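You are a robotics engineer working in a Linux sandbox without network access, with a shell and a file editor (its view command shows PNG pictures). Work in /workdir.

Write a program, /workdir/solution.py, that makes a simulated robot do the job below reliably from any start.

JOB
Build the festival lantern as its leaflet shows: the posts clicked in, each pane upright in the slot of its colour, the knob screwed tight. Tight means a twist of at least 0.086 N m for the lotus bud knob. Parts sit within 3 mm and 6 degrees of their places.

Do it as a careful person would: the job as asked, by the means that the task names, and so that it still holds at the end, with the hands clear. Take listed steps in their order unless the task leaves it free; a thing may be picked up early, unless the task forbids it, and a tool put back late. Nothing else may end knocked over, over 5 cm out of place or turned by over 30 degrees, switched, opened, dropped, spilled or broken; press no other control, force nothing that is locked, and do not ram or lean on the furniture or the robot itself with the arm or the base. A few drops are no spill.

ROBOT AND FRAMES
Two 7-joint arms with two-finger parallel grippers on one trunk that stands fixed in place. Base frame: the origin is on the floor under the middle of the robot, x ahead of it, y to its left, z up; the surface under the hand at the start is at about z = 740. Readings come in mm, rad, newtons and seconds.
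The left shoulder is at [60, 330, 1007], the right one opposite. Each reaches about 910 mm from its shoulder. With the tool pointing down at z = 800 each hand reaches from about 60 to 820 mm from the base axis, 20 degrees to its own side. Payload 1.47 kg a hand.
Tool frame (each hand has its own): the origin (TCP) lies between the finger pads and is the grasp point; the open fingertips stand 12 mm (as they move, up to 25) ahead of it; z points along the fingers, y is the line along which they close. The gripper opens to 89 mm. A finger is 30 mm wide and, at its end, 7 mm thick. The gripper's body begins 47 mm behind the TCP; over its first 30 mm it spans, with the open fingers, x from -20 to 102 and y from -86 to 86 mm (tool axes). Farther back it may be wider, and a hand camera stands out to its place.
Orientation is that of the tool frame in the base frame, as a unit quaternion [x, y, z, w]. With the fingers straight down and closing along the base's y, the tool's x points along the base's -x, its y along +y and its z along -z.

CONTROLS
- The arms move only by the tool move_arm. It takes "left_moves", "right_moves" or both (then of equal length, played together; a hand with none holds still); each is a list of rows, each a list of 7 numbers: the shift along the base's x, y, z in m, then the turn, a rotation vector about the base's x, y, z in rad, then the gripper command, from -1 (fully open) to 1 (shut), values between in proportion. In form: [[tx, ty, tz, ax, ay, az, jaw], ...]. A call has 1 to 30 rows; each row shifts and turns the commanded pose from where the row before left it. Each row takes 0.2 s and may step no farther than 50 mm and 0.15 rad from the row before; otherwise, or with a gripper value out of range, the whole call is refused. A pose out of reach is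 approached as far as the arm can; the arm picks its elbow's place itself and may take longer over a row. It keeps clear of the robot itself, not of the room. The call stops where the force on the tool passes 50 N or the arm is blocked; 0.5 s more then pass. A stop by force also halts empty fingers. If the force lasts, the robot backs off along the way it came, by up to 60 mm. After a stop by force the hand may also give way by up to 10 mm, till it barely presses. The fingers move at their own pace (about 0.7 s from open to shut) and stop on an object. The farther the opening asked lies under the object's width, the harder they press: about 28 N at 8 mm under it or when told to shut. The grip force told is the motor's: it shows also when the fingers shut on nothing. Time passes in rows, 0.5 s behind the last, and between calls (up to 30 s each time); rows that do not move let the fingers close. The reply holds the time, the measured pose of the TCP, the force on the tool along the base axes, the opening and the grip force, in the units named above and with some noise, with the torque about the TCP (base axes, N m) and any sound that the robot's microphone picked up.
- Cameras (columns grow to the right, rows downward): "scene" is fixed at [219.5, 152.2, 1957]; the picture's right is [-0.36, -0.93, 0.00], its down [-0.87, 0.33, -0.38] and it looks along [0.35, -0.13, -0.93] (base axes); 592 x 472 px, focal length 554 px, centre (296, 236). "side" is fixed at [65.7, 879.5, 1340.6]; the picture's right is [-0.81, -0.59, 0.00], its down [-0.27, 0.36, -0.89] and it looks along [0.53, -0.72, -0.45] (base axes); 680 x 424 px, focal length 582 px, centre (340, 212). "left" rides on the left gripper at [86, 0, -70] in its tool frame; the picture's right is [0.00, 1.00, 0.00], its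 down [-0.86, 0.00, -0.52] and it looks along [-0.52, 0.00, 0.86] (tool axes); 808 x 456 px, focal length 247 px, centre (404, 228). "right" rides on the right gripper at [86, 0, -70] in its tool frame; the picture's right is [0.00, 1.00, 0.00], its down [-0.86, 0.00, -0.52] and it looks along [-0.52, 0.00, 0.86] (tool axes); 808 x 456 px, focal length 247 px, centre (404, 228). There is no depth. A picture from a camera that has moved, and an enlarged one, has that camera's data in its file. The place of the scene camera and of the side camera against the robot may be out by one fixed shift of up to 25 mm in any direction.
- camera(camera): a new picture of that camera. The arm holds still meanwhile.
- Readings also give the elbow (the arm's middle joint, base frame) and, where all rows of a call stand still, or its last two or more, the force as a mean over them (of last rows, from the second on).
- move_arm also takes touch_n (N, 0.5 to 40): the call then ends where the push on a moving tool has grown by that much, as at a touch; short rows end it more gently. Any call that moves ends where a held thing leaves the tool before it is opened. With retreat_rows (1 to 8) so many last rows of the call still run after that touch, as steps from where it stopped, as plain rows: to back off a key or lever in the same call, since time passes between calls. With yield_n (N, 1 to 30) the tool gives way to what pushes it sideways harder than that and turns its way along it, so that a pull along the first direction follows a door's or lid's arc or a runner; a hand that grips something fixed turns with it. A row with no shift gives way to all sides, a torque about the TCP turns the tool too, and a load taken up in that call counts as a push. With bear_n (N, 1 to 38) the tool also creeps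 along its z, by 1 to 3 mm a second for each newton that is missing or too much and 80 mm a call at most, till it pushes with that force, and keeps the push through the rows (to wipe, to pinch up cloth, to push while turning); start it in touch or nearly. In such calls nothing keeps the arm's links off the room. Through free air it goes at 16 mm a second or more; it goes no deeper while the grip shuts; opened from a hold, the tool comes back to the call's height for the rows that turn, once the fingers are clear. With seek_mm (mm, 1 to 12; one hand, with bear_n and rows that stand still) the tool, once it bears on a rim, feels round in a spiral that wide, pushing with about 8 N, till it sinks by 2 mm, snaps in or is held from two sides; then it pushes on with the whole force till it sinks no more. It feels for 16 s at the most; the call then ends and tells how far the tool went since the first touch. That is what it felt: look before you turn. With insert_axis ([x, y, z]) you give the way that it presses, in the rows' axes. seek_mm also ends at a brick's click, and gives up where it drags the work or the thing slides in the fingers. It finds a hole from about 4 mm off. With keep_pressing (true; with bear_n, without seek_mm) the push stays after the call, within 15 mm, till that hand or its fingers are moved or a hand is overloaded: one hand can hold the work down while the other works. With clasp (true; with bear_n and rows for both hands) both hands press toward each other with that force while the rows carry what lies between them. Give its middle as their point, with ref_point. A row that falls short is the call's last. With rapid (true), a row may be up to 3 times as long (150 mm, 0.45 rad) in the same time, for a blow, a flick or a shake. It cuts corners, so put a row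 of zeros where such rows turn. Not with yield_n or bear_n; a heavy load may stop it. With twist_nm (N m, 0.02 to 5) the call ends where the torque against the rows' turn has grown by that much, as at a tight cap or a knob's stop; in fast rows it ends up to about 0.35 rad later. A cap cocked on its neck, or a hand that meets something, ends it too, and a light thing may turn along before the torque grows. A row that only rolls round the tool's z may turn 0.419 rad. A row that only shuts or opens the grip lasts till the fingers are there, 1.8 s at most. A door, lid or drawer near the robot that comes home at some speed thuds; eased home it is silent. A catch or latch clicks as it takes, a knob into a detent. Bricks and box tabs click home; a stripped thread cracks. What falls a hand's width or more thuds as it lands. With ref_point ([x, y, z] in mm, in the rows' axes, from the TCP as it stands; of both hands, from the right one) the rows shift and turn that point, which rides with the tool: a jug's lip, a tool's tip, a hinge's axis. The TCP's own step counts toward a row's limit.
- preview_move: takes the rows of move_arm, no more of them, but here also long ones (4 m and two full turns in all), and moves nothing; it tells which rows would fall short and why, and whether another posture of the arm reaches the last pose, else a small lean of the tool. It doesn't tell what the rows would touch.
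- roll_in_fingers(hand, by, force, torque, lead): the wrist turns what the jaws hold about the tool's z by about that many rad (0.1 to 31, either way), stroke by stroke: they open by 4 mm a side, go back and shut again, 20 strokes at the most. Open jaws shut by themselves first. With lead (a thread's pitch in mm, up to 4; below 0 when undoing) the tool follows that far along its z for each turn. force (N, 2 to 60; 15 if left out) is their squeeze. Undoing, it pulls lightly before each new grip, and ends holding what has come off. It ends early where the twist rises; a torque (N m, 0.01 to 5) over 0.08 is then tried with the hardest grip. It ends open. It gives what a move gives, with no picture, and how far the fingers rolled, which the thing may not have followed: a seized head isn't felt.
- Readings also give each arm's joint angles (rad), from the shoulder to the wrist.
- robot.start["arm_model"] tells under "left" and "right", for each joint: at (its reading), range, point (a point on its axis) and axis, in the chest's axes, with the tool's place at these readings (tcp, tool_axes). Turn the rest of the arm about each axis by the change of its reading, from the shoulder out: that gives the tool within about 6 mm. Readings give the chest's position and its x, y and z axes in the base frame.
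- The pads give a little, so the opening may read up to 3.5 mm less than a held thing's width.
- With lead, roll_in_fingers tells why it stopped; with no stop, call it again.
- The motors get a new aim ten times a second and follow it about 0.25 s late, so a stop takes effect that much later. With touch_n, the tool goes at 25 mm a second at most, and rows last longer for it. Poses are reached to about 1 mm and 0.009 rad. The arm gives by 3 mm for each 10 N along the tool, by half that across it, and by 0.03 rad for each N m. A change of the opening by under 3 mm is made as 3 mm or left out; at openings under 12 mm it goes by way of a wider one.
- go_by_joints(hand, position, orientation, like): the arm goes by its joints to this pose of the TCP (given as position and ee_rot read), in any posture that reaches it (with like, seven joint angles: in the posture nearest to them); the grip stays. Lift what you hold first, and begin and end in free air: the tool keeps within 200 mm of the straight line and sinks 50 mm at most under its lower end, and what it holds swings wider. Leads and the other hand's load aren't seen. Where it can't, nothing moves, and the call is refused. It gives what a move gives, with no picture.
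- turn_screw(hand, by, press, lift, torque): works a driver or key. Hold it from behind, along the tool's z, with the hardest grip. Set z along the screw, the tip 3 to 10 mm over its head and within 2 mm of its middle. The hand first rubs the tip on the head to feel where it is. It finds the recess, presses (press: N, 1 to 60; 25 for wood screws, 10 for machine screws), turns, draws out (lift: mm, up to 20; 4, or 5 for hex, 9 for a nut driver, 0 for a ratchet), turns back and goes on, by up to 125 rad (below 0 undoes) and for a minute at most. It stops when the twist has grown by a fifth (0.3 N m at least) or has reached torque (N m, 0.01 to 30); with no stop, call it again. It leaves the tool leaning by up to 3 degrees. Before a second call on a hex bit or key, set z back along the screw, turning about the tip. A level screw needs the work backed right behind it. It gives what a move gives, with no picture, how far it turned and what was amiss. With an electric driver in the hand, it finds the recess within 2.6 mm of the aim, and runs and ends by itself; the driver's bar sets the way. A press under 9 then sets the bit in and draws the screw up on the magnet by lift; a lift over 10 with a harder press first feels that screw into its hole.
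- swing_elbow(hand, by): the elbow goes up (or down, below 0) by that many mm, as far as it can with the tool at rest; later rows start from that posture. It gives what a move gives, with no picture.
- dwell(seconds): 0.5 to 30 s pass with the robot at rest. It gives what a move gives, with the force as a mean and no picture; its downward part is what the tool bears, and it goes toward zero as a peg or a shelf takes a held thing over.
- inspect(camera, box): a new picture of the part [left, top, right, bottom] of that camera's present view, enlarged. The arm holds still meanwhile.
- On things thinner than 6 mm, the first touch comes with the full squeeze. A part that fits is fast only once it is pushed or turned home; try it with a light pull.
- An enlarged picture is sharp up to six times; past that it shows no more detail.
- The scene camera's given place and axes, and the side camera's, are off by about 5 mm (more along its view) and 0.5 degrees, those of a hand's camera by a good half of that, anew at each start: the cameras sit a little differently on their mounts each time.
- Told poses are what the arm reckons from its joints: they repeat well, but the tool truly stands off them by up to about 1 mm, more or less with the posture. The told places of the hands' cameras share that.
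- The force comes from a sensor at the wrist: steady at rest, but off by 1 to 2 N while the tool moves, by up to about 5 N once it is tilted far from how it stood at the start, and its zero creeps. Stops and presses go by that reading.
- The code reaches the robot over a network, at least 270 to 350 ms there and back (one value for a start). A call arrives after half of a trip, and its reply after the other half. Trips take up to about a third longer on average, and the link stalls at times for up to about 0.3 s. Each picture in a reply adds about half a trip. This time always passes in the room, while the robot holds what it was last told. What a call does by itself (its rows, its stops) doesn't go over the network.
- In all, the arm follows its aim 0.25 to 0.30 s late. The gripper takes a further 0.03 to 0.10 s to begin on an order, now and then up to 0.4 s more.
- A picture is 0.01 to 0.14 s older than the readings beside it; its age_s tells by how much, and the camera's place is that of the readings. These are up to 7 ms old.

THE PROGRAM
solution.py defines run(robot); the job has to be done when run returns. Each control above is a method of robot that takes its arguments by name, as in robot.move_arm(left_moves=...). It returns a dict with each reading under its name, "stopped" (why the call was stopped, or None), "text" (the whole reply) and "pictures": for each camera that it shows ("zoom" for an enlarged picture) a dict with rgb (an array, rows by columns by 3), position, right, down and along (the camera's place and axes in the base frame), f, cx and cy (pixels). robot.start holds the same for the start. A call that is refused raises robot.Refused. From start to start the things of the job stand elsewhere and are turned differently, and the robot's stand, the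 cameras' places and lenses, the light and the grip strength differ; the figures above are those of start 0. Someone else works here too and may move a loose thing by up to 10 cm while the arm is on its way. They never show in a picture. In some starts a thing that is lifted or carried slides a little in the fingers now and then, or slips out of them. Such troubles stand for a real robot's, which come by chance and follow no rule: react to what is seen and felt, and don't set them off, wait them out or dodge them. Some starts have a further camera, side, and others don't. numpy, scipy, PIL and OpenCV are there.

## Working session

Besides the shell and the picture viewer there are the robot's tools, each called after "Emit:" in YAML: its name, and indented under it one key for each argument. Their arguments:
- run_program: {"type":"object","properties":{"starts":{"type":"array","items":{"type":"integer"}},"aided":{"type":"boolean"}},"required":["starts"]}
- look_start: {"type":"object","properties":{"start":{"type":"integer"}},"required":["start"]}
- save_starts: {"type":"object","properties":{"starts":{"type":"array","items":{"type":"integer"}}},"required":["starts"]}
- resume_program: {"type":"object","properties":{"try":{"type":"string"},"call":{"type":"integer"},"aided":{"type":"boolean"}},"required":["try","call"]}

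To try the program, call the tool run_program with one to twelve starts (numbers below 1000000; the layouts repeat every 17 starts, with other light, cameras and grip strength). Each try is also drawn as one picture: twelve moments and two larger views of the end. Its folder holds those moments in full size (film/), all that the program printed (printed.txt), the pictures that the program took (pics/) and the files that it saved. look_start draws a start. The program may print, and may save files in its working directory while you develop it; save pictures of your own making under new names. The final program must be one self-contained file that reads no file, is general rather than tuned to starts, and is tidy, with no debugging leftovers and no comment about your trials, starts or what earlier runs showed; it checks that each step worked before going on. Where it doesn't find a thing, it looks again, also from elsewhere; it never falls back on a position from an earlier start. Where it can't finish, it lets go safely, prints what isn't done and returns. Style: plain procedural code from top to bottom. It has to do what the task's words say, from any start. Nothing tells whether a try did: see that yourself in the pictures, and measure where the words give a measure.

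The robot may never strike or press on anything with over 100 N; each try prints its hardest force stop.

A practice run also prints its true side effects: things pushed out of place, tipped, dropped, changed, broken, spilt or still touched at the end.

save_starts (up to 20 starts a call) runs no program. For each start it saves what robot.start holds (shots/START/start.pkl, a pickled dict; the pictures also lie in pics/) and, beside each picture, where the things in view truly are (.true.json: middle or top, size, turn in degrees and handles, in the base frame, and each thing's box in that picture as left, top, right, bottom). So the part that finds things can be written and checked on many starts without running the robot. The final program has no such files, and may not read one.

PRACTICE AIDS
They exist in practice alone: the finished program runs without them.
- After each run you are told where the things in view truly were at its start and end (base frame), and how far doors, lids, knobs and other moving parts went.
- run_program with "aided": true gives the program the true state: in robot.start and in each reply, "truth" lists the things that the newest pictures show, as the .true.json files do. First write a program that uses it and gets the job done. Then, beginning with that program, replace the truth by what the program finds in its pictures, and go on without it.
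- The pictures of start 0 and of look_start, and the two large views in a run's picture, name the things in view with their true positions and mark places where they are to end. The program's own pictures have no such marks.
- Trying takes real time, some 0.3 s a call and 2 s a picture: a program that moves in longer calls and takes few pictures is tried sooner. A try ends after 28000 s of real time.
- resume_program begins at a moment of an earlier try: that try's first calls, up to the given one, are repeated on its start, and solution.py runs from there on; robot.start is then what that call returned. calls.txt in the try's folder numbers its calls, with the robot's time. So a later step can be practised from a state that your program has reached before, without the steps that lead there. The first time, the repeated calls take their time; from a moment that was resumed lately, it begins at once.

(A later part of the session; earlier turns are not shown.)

```bash
cd /workdir && ls && ls src dev && wc -l src/*.py
```

```text
__pycache__
build.sh
data
dev
lg.sh
mk.sh
mont.py
pics
runs
shots
show.py
solution.py
src
start0
tr.py
v
dev:
cal003.npy
cases.py
ck.py
collect.py
drop.py
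e1.py
e2.py
e3.py
ed.py
emb.py
fake.py
fake2.py
fn.py
g1.py
g2.py
geo.py
lib0.py
log.py
off.py
peek.py
pk.py
pk2.py
pose.py
slides.py
t1.py
t10.py
t11.py
t12.py
t13.py
t14.py
t15.py
t16.py
t17.py
t18.py
t19.py
t2.py
t20.py
t21.py
t22.py
t23.py
t24.py
t25.py
t26.py
t27.py
t28.py
t29.py
t3.py
t7.py
t8.py
t9.py
top.sh
why.py
x1.py
x2.py
x3.py
x_bump.py
x_cover.py
x_room.py
x_stuck.py
x_twist.py
x_unscrew.py

src:
10_head.py
20_shapes.py
30_arm.py
40_vision.py
50_find.py
55_survey.py
57_fallen.py
60_move.py
70_plan.py
80_handle.py
90_job.py
   115 src/10_head.py
   240 src/20_shapes.py
   155 src/30_arm.py
   415 src/40_vision.py
   172 src/50_find.py
   277 src/55_survey.py
   373 src/57_fallen.py
   262 src/60_move.py
   414 src/70_plan.py
   598 src/80_handle.py
   245 src/90_job.py
  3266 total
# notes (dev only)
Leaflet order: 1 base, 2 lamp in centre ring, 3 drum on lamp pin, 4 six posts, 5 panes orange(hare) blue(moon) green(lotus), 6 yellow(star) red(carp) purple(drum), 7 frame, 8 roof, 9 knob (lies on side at start).
Rack near->far: green, orange, red, blue, purple, yellow (35 mm pitch). tr.py: truth(s). mont.py out cols w files.
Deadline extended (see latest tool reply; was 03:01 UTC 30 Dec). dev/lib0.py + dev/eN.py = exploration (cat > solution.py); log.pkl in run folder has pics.
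Tool tilt 80deg at z=800 -> forearm hit table (60 N). move_arm replies have no pictures. Run of 62 calls/35 pics ~2 min.
Do NOT view a picture in the same batch as the script making it (stale pics waste context).
show.py RUN [cols w "[ids]"] -> v/a.png. dev/geo.py,g1.py: geometry measuring on run 003 (cal003.npy).
Plan: edge-model fitting, hand-eye calibration on base (errors ~3-4mm), tool with camera outward + tilt for reach (tool down reach ~715 from shoulder),
 move base nearer if allowed, other hand as observer before insertion, far panes need edge grip + re-rack, knob stand-up by 45deg grip.
GEOMETRY (mm, z from part's foot): base hex R108 plate z4..18, sockets R80 at corners (ro9.6, bore 6.2+chamfer, top 32), rails +-3.1..7.4 len ~59 top 30, centre ring ro19.8 ri~15.8 top 26.
 lamp r15 0..32, (12,34), flame (9,34)(10,42)(6.5,52)(3,58), pin r2.5 to 94, tip 100, collar r6 80..82. post r6 0..124, rings 45,90 (+-1.5), pin r3.3 124..130 tip 136; block top 22, post foot z5, pitch 40.
 drum r27 0..50, red bands 44.5..49.5, hub r7 44..56 hole r3. frame hub r16 top 32, stud r3 to 64 (M6x1). roof hub r18 28..44 hole r4. pane 59x5x118, rack foot z6.
Run 004 (start 1): base is loose (5 N), lifted by centre ring (TCP z 783.5, w 39) and moved 115 mm: NO side effect. Lamp placed OK (foot z 758). 
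 Deltas seem relative to last COMMANDED pose (track it); each move has ~0.6mm/0.2deg random error, joints have deadband. Arm gets stuck in bad postures (joint 6/7 limit) -> need own IK + go_by_joints.
 Drum at 887,-209 with tilt 45: 'arm is stretched'. Posts pressed with 30N seek: z mid 827 (foot 759), no click told yet.
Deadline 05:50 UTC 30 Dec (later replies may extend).
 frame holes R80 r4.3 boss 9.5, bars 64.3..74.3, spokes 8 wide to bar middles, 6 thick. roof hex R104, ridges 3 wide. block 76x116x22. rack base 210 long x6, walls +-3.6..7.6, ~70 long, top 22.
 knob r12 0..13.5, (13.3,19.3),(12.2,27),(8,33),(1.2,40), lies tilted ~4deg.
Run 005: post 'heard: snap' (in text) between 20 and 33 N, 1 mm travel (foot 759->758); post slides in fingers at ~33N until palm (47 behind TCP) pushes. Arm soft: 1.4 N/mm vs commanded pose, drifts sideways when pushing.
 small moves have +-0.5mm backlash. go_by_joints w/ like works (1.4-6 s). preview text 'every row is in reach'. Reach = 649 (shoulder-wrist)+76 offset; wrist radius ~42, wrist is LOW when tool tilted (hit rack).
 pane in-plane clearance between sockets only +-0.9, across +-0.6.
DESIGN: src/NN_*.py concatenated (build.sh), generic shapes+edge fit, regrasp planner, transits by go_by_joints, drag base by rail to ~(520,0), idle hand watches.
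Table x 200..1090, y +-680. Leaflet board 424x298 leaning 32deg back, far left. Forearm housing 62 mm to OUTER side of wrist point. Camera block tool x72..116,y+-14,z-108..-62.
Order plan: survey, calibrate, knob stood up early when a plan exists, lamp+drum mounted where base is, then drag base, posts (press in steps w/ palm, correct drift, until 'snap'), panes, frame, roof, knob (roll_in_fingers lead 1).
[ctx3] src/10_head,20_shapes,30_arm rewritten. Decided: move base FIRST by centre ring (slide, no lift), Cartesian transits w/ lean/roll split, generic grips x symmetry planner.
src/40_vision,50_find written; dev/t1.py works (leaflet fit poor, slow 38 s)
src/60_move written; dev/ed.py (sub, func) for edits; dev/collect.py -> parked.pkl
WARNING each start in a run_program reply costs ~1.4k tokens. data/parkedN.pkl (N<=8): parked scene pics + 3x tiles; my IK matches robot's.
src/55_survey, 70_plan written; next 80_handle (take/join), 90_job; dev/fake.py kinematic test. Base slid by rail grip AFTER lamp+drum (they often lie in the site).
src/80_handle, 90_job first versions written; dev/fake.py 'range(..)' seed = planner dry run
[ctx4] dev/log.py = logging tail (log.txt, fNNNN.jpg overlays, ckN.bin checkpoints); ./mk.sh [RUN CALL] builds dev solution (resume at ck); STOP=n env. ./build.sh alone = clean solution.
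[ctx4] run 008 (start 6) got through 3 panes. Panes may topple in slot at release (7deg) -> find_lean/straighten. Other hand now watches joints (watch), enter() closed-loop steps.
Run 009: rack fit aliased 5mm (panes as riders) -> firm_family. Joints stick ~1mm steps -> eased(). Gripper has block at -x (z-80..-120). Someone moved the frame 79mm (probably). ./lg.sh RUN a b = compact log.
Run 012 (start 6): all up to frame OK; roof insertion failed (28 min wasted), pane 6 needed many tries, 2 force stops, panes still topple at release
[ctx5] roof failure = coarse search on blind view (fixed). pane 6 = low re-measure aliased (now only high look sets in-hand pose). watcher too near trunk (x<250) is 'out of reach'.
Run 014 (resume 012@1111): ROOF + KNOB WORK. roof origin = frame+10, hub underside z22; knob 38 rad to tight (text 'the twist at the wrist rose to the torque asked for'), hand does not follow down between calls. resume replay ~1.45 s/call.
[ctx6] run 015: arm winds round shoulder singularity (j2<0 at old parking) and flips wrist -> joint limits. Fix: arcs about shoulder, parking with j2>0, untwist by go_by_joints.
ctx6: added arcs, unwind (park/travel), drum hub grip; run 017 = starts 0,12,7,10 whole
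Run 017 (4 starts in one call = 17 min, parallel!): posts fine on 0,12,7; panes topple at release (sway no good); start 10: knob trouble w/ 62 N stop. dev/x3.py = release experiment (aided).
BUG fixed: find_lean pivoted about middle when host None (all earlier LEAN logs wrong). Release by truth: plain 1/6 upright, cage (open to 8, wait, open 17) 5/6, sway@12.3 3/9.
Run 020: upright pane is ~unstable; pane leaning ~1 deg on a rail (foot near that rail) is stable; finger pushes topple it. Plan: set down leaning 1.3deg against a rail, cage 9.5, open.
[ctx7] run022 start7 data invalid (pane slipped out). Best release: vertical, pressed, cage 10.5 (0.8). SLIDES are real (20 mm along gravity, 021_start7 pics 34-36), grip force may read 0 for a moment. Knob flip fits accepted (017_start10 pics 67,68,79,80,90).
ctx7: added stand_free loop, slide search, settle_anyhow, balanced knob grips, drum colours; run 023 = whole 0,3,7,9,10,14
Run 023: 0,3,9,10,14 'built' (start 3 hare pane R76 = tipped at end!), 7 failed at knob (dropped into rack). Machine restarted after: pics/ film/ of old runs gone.
```

```bash
cd /workdir && ls runs/ | tail -20; ls runs/048_start75 runs/048_start82 runs/048_start85 | head -60; grep -v '^ *fit' runs/048_start75/log.txt | cut -c1-200 | tail -60
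```

```text
042_start3
043_start3
044_start3
045_start3
046_start3
047_start75
047_start76
047_start77
047_start78
047_start79
047_start80
047_start81
047_start82
047_start83
047_start84
047_start85
047_start86
048_start75
048_start82
048_start85
runs/048_start75:
calls.txt
ck113.bin
ck152.bin
ck155.bin
ck158.bin
ck2.bin
ck76.bin
f0052.jpg
f0053.jpg
f0065.jpg
f0066.jpg
f0078.jpg
f0079.jpg
f0080.jpg
f0081.jpg
f0082.jpg
f0083.jpg
f0084.jpg
f0085.jpg
f0086.jpg
f0087.jpg
f0088.jpg
f0097.jpg
f0098.jpg
f0099.jpg
f0100.jpg
f0101.jpg
f0102.jpg
f0103.jpg
f0104.jpg
f0105.jpg
f0106.jpg
f0107.jpg
film
film.png
log.txt
pics
printed.txt
snaps.bin
solution.py

runs/048_start82:
calls.txt
ck122.bin
ck164.bin
ck177.bin
ck2.bin
ck221.bin
ck260.bin
ck300.bin
ck338.bin
ck375.bin
ck376.bin
ck72.bin
f0050.jpg
f0051.jpg
f0061.jpg
f0062.jpg
f0073.jpg
    > lower drum @lamp
     #148 t324  r12 {'touch_n': 3} [603.5  32.5 848.8] F [ 0.5  0.4 -0.5] T [10 20 40] w 52.5 7.8 stopped in row 12 (right hand): the force on the tool changed by as much as was asked; the commanded p
    < lower True 
   < insert True 
  < join True 
 < put True 
 > release drum @lamp right
  > let_go right 69
   #149 t325  r1  [603.7  32.5 849. ] F [ 0.6  0.4 -0.7] T [30 20 50] w 68.7 0.1  
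   #150 t326  r2  [572.6  -8.7 890.4] F [ 0.7  0.7 -0.1] T [-50  80  20] w 68.7 0.0  
  < let_go True 
  > check_seat drum @lamp
   > fit_seated drum @lamp [view:right view:left]
   < fit_seated True 
  < check_seat True 
 < release True 
< bring True (7s)
CHECKPOINT 152 slide_base 
> slide_base
 > find leaflet view:scene [380.2 189.9 869.1] 140
 < find False 
 > plan_slide base [600.   0. 740.]
 < plan_slide [None None 0.00] 
< slide_base False (2s)
> stand_knob
< stand_knob None 
CHECKPOINT 155 bring post 2
> bring post 2 [@base] press
 > find leaflet view:scene [380.2 189.9 869.1] 140
 < find False 
 > find_lost [base rack block]
 < find_lost True 
 > plan_move post 2 [@base]
 < plan_move [None left grip45/12 3.21 3.21] (3s)
 CHECKPOINT 158 noplan
END leaflet [300.7 181.7 740. ] yaw 5.9 z [0. 0.] None False None
END base [610.9  41.1 740. ] yaw 42.2 z [0.  0.1] None False None
END roof [ 678.  -400.1  740. ] yaw 16.5 z [-0.  0.] None False None
END frame [715.7 426.2 740. ] yaw 28.9 z [-0. -0.] None False None
END rack [ 660.6 -177.3  740. ] yaw -78.2 z [-0. -0.] None False None
END block [714.2 227.1 740. ] yaw 4.7 z [-0. -0.] None False None
END drum [610.7  41.3 794.5] yaw 26.9 z [-0.3 -0. ] lamp False None
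END lamp [610.3  41.  758. ] yaw 57.2 z [ 0.1 -0. ] base False None
END knob [ 466.5 -332.5  740. ] yaw -48.7 z [-0.  0.] None False None
END post 1 [676.  203.9 745. ] yaw 4.7 z [-0. -0.] block False None
END pane 1 [ 575.7 -195.4  746. ] yaw -78.5 z [-0.6 -0.1] rack False green
END post 2 [672.7 243.8 745. ] yaw 4.7 z [-0. -0.] block False None
END pane 2 [ 609.2 -188.4  746. ] yaw -78.6 z [-0.2  0. ] rack False orange
END post 3 [715.9 207.2 745. ] yaw 4.7 z [-0. -0.] block False None
END pane 3 [ 643.3 -181.2  746. ] yaw -78.3 z [-0.1 -0. ] rack False red
END post 4 [712.6 247.1 745. ] yaw 4.7 z [-0. -0.] block False None
END pane 4 [ 677.9 -174.1  746. ] yaw -78.1 z [-0.1 -0.1] rack False blue
END post 5 [755.7 210.5 745. ] yaw 4.7 z [-0. -0.] block False None
END pane 5 [ 711.5 -166.6  746. ] yaw -77.9 z [ 0.2 -0.2] rack False purple
END post 6 [752.5 250.4 745. ] yaw 4.7 z [-0. -0.] block False None
END pane 6 [ 746.1 -159.4  746. ] yaw -78.1 z [ 0.1 -0.2] rack False yellow
mount scene [ 7.5  8.6 14. ] [-0.1  0.2  0.1]
mount right [-0.9  1.7 -1. ] [-0.7 -0.1 -0. ]
mount left [-1.8 -0.3 -2.1] [-0.2 -0.2  0.4]
mount side [ 0. -0. -0.] [-0. -0.  0.]
```

```bash
cd /workdir && grep -n -i 'leaflet' runs/048_start75/log.txt | cut -c1-220 | head -30; echo; grep -n -i 'leaflet' runs/048_start82/log.txt | cut -c1-220 | head -30; grep END runs/048_start82/log.txt; grep -n 'LF\b' dev/fake.py | head
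```

```text
5: > find_lost [leaflet base roof frame rack block]
6:  > find leaflet view:scene
7:   fit [1] scene leaflet [875.7 248.7 740. ] yaw 8.4 z [ 0. -0.] moved [-0.6  0.4  0. ] 0.6deg ev 0.26 0.70 400
8:   fit [2] scene leaflet [457.3  67.9 740. ] yaw 42.9 z [-0. -0.] moved [-0.5  0.5 -0. ] 0.1deg ev 0.27 0.27 400
49:  > find leaflet view:side
50:   fit [26] side leaflet [788.1 260.3 740. ] yaw 0.7 z [-0. -0.] moved [ 3.  -1.9 -0. ] 0.3deg ev 0.30 0.62 292
51:   fit [27] side leaflet [314.4 187.4 740. ] yaw 5.9 z [0. 0.] moved [-2.1  3.6  0. ] 2.7deg ev 0.71 0.81 24
103: fit [28] scene leaflet [308.6 183.8 740. ] yaw 5.8 z [ 0. -0.] moved [0.3 1.1 0. ] 0.1deg ev 0.35 0.15 400
104: fit [29] scene leaflet [310.  178.4 740. ] yaw 7.2 z [-0. -0.] moved [-0.7  2.7 -0. ] 0.1deg ev 0.19 0.18 400
105: > find leaflet view:scene [380.2 189.9 869.1] 140
126:  fit [42] scene leaflet [300.7 185.4 740. ] yaw 5.0 z [-0. -0.] moved [-0.9  4.5 -0. ] 0.1deg ev 0.32 0.15 400
127:  fit [43] scene leaflet [306.1 179.7 740. ] yaw 7.8 z [-0. -0.] moved [ 0.1  0.4 -0. ] 0.1deg ev 0.19 0.15 400
128:  > find leaflet view:scene [380.2 189.9 869.1] 140
181:  fit [54] scene leaflet [303.2 177.9 740. ] yaw 4.6 z [-0.  0.] moved [-0.3 -0.5 -0. ] 0.1deg ev 0.30 0.16 400
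182:  fit [55] scene leaflet [306.2 179.9 740. ] yaw 7.7 z [0. 0.] moved [0.3 0.6 0. ] 0.1deg ev 0.18 0.15 400
183:  > find leaflet view:scene [380.2 189.9 869.1] 140
184:   fit [56] scene leaflet [418.   14.8 740.1] yaw 30.4 z [0. 0.] moved [0.6 0.5 0.1] 0.1deg ev 0.28 0.29 400
242: fit [67] scene leaflet [305.5 176.3 740. ] yaw 5.0 z [-0.  0.] moved [-0.1 -1.6 -0. ] 0.1deg ev 0.29 0.14 400
243: fit [68] scene leaflet [305.8 179.6 740. ] yaw 7.8 z [-0. -0.] moved [-0.2  0.4 -0. ] 0.1deg ev 0.18 0.13 400
244: > find leaflet view:scene [380.2 189.9 869.1] 140
245:  fit [69] scene leaflet [416.2  12.4 740. ] yaw 30.9 z [ 0. -0.] moved [ 0.  -0.3  0. ] 0.1deg ev 0.32 0.28 400
337: fit [89] scene leaflet [305.9 182.2 740. ] yaw 6.1 z [-0.  0.] moved [ 0.3 -1.5 -0. ] 0.2deg ev 0.29 0.15 400
338: fit [90] scene leaflet [306.3 179.8 740. ] yaw 7.7 z [ 0. -0.] moved [ 0.3 -0.5  0. ] 0.1deg ev 0.17 0.15 400
339: > find leaflet view:scene [380.2 189.9 869.1] 140
340:  fit [91] scene leaflet [454.4  39.9 740. ] yaw 5.5 z [-0. -0.] moved [0.1 0.8 0. ] 0.1deg ev 0.28 0.35 400
431: fit [108] scene leaflet [303.5 177.2 740. ] yaw 4.5 z [-0.  0.] moved [-0.  -1.3 -0. ] 0.1deg ev 0.29 0.17 400
432: fit [109] scene leaflet [302.2 180.1 740. ] yaw 7.7 z [0. 0.] moved [0.3 0.8 0. ] 0.0deg ev 0.20 0.16 400
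433: > find leaflet view:scene [380.2 189.9 869.1] 140
434:  fit [110] scene leaflet [433.9 -23.4 740. ] yaw 15.0 z [0. 0.] moved [ 0.3 -0.4 -0. ] 0.0deg ev 0.19 0.36 400
448: fit [116] scene leaflet [306.4 182.6 740. ] yaw 6.2 z [0. 0.] moved [ 0.8 -1.1  0. ] 0.2deg ev 0.32 0.17 400

5: > find_lost [leaflet base roof frame rack block]
6:  > find leaflet view:scene
7:   fit [1] scene leaflet [853.5 268.2 740. ] yaw -2.2 z [-0.  0.] moved [-0.6 -0.2 -0. ] 0.0deg ev 0.95 0.63 400
102: fit [26] scene leaflet [830.7 251.6 739.9] yaw -1.0 z [-0. -0.] moved [-1.2 -0.3 -0.1] 0.1deg ev 0.72 0.67 400
125:  fit [40] scene leaflet [826.7 253.2 740. ] yaw -1.8 z [-0.  0.] moved [-0.2  0.8 -0. ] 0.3deg ev 0.95 0.67 400
178:  fit [52] scene leaflet [826.7 253.2 740. ] yaw -1.8 z [-0.  0.] moved [-0.2  0.8 -0. ] 0.3deg ev 0.95 0.67 400
238: fit [63] scene leaflet [826.8 253.2 740. ] yaw -1.8 z [-0.  0.] moved [-0.2  0.8 -0. ] 0.3deg ev 0.95 0.67 400
365: fit [98] scene leaflet [826.7 253.2 739.9] yaw -1.8 z [-0.  0.] moved [-0.2  0.8 -0.1] 0.3deg ev 0.95 0.67 400
408: fit [119] scene leaflet [826.8 253.2 739.9] yaw -1.8 z [-0.  0.] moved [-0.2  0.8 -0.1] 0.3deg ev 0.95 0.67 400
497: fit [137] scene leaflet [826.9 253.1 739.9] yaw -1.9 z [-0.  0.] moved [-0.1  1.9 -0.1] 0.3deg ev 0.94 0.69 400
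526: fit [142] scene leaflet [826.8 253.2 740. ] yaw -1.8 z [-0.  0.] moved [-0.2  0.8 -0. ] 0.3deg ev 0.95 0.67 400
541: fit [150] scene leaflet [826.8 253.2 740. ] yaw -1.8 z [-0.  0.] moved [-0.2  0.7 -0. ] 0.3deg ev 0.95 0.67 400
644: fit [170] scene leaflet [826.8 253.2 739.9] yaw -1.8 z [-0.  0.] moved [-0.1 -0.  -0.1] 0.3deg ev 0.95 0.68 400
738: fit [187] scene leaflet [826.8 253.2 740. ] yaw -1.8 z [-0.  0.] moved [-0.2  0.8 -0. ] 0.3deg ev 0.95 0.67 400
833: fit [204] scene leaflet [826.9 253.2 740. ] yaw -1.9 z [-0.  0.] moved [-0.1  0.8 -0. ] 0.3deg ev 0.94 0.69 400
925: fit [220] scene leaflet [826.8 253.2 740. ] yaw -1.8 z [-0.  0.] moved [-0.2  0.8 -0. ] 0.3deg ev 0.95 0.67 400
1019: fit [238] scene leaflet [826.8 253.2 740. ] yaw -1.8 z [-0.  0.] moved [-0.2  0.8 -0. ] 0.3deg ev 0.95 0.67 400
1027:END leaflet [830.7 251.6 739.9] yaw -1.0 z [-0. -0.] None False None
END leaflet [830.7 251.6 739.9] yaw -1.0 z [-0. -0.] None False None
END base [513.6   1.4 740. ] yaw -35.6 z [-0.  0.] None False None
END roof [ 644.7 -372.7  740. ] yaw 9.2 z [-0.  0.] None False None
END frame [651.3 405.  740. ] yaw 23.0 z [-0. -0.] None False None
END rack [693.6 124.2 740. ] yaw 17.6 z [-0.  0.] None False None
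END block [604.5 227.4 740. ] yaw 3.4 z [ 0.1 -0.1] None False None
END drum [514.6   2.4 796. ] yaw 38.9 z [-0.3 -1. ] lamp False None
END lamp [514.7   1.4 758. ] yaw -47.2 z [0.1 0.1] base False None
END knob [ 436.  -284.4  740. ] yaw -53.4 z [-0.  0.] None False None
END post 1 [505.8 -78.  758. ] yaw -24.2 z [0.1 0. ] base False None
END pane 1 [719.7  42.6 745.7] yaw 17.0 z [-1.6  6.5] rack False yellow
END post 2 [578.9 -45.3 758.1] yaw 2.0 z [-0.  0.] base False None
END pane 2 [709.7  72.1 746.1] yaw 17.3 z [ 3.  -6.7] rack False purple
END post 3 [440.7 -31.  758. ] yaw -24.2 z [-0.  0.] base False None
END pane 3 [699.2 107.1 745.8] yaw 15.4 z [ 2.7 -7.9] rack False red
END post 4 [586.3  34.6 758. ] yaw 13.1 z [ 0.1 -0.1] base False None
END pane 4 [689.3 140.5 745.8] yaw 17.6 z [-1.5  3.4] rack False orange
END post 5 [645.7 209.8 744.9] yaw 3.4 z [ 0.1 -0.1] block False None
END pane 5 [678.1 174.8 746.1] yaw 16.5 z [-3.   7.6] rack False blue
END post 6 [521.3  81.3 758. ] yaw 24.2 z [ 0.1 -0.1] base False None
END pane 6 [666.6 208.2 746.1] yaw 18.1 z [-0.4  1.4] rack False green
4:LF={0:(807,307),1:(942,194),2:(835,289),3:(923,257),4:(952,304),5:(967,237),6:(961,314),7:(933,261),8:(914,358),9:(890,289),10:(935,335),11:(928,360),12:(951,296),13:(944,306),14:(919,258),15:(838,362),16:(936,328)}
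23:    r=resting_poses('knob')[0]; place_middle(THINGS['knob'],(r[0],spin(g.uniform(0,6.28))@r[1]),KN[S]); place_middle(THINGS['leaflet'],(vec(0,0,TABLE),LEVEL),LF[S])
```

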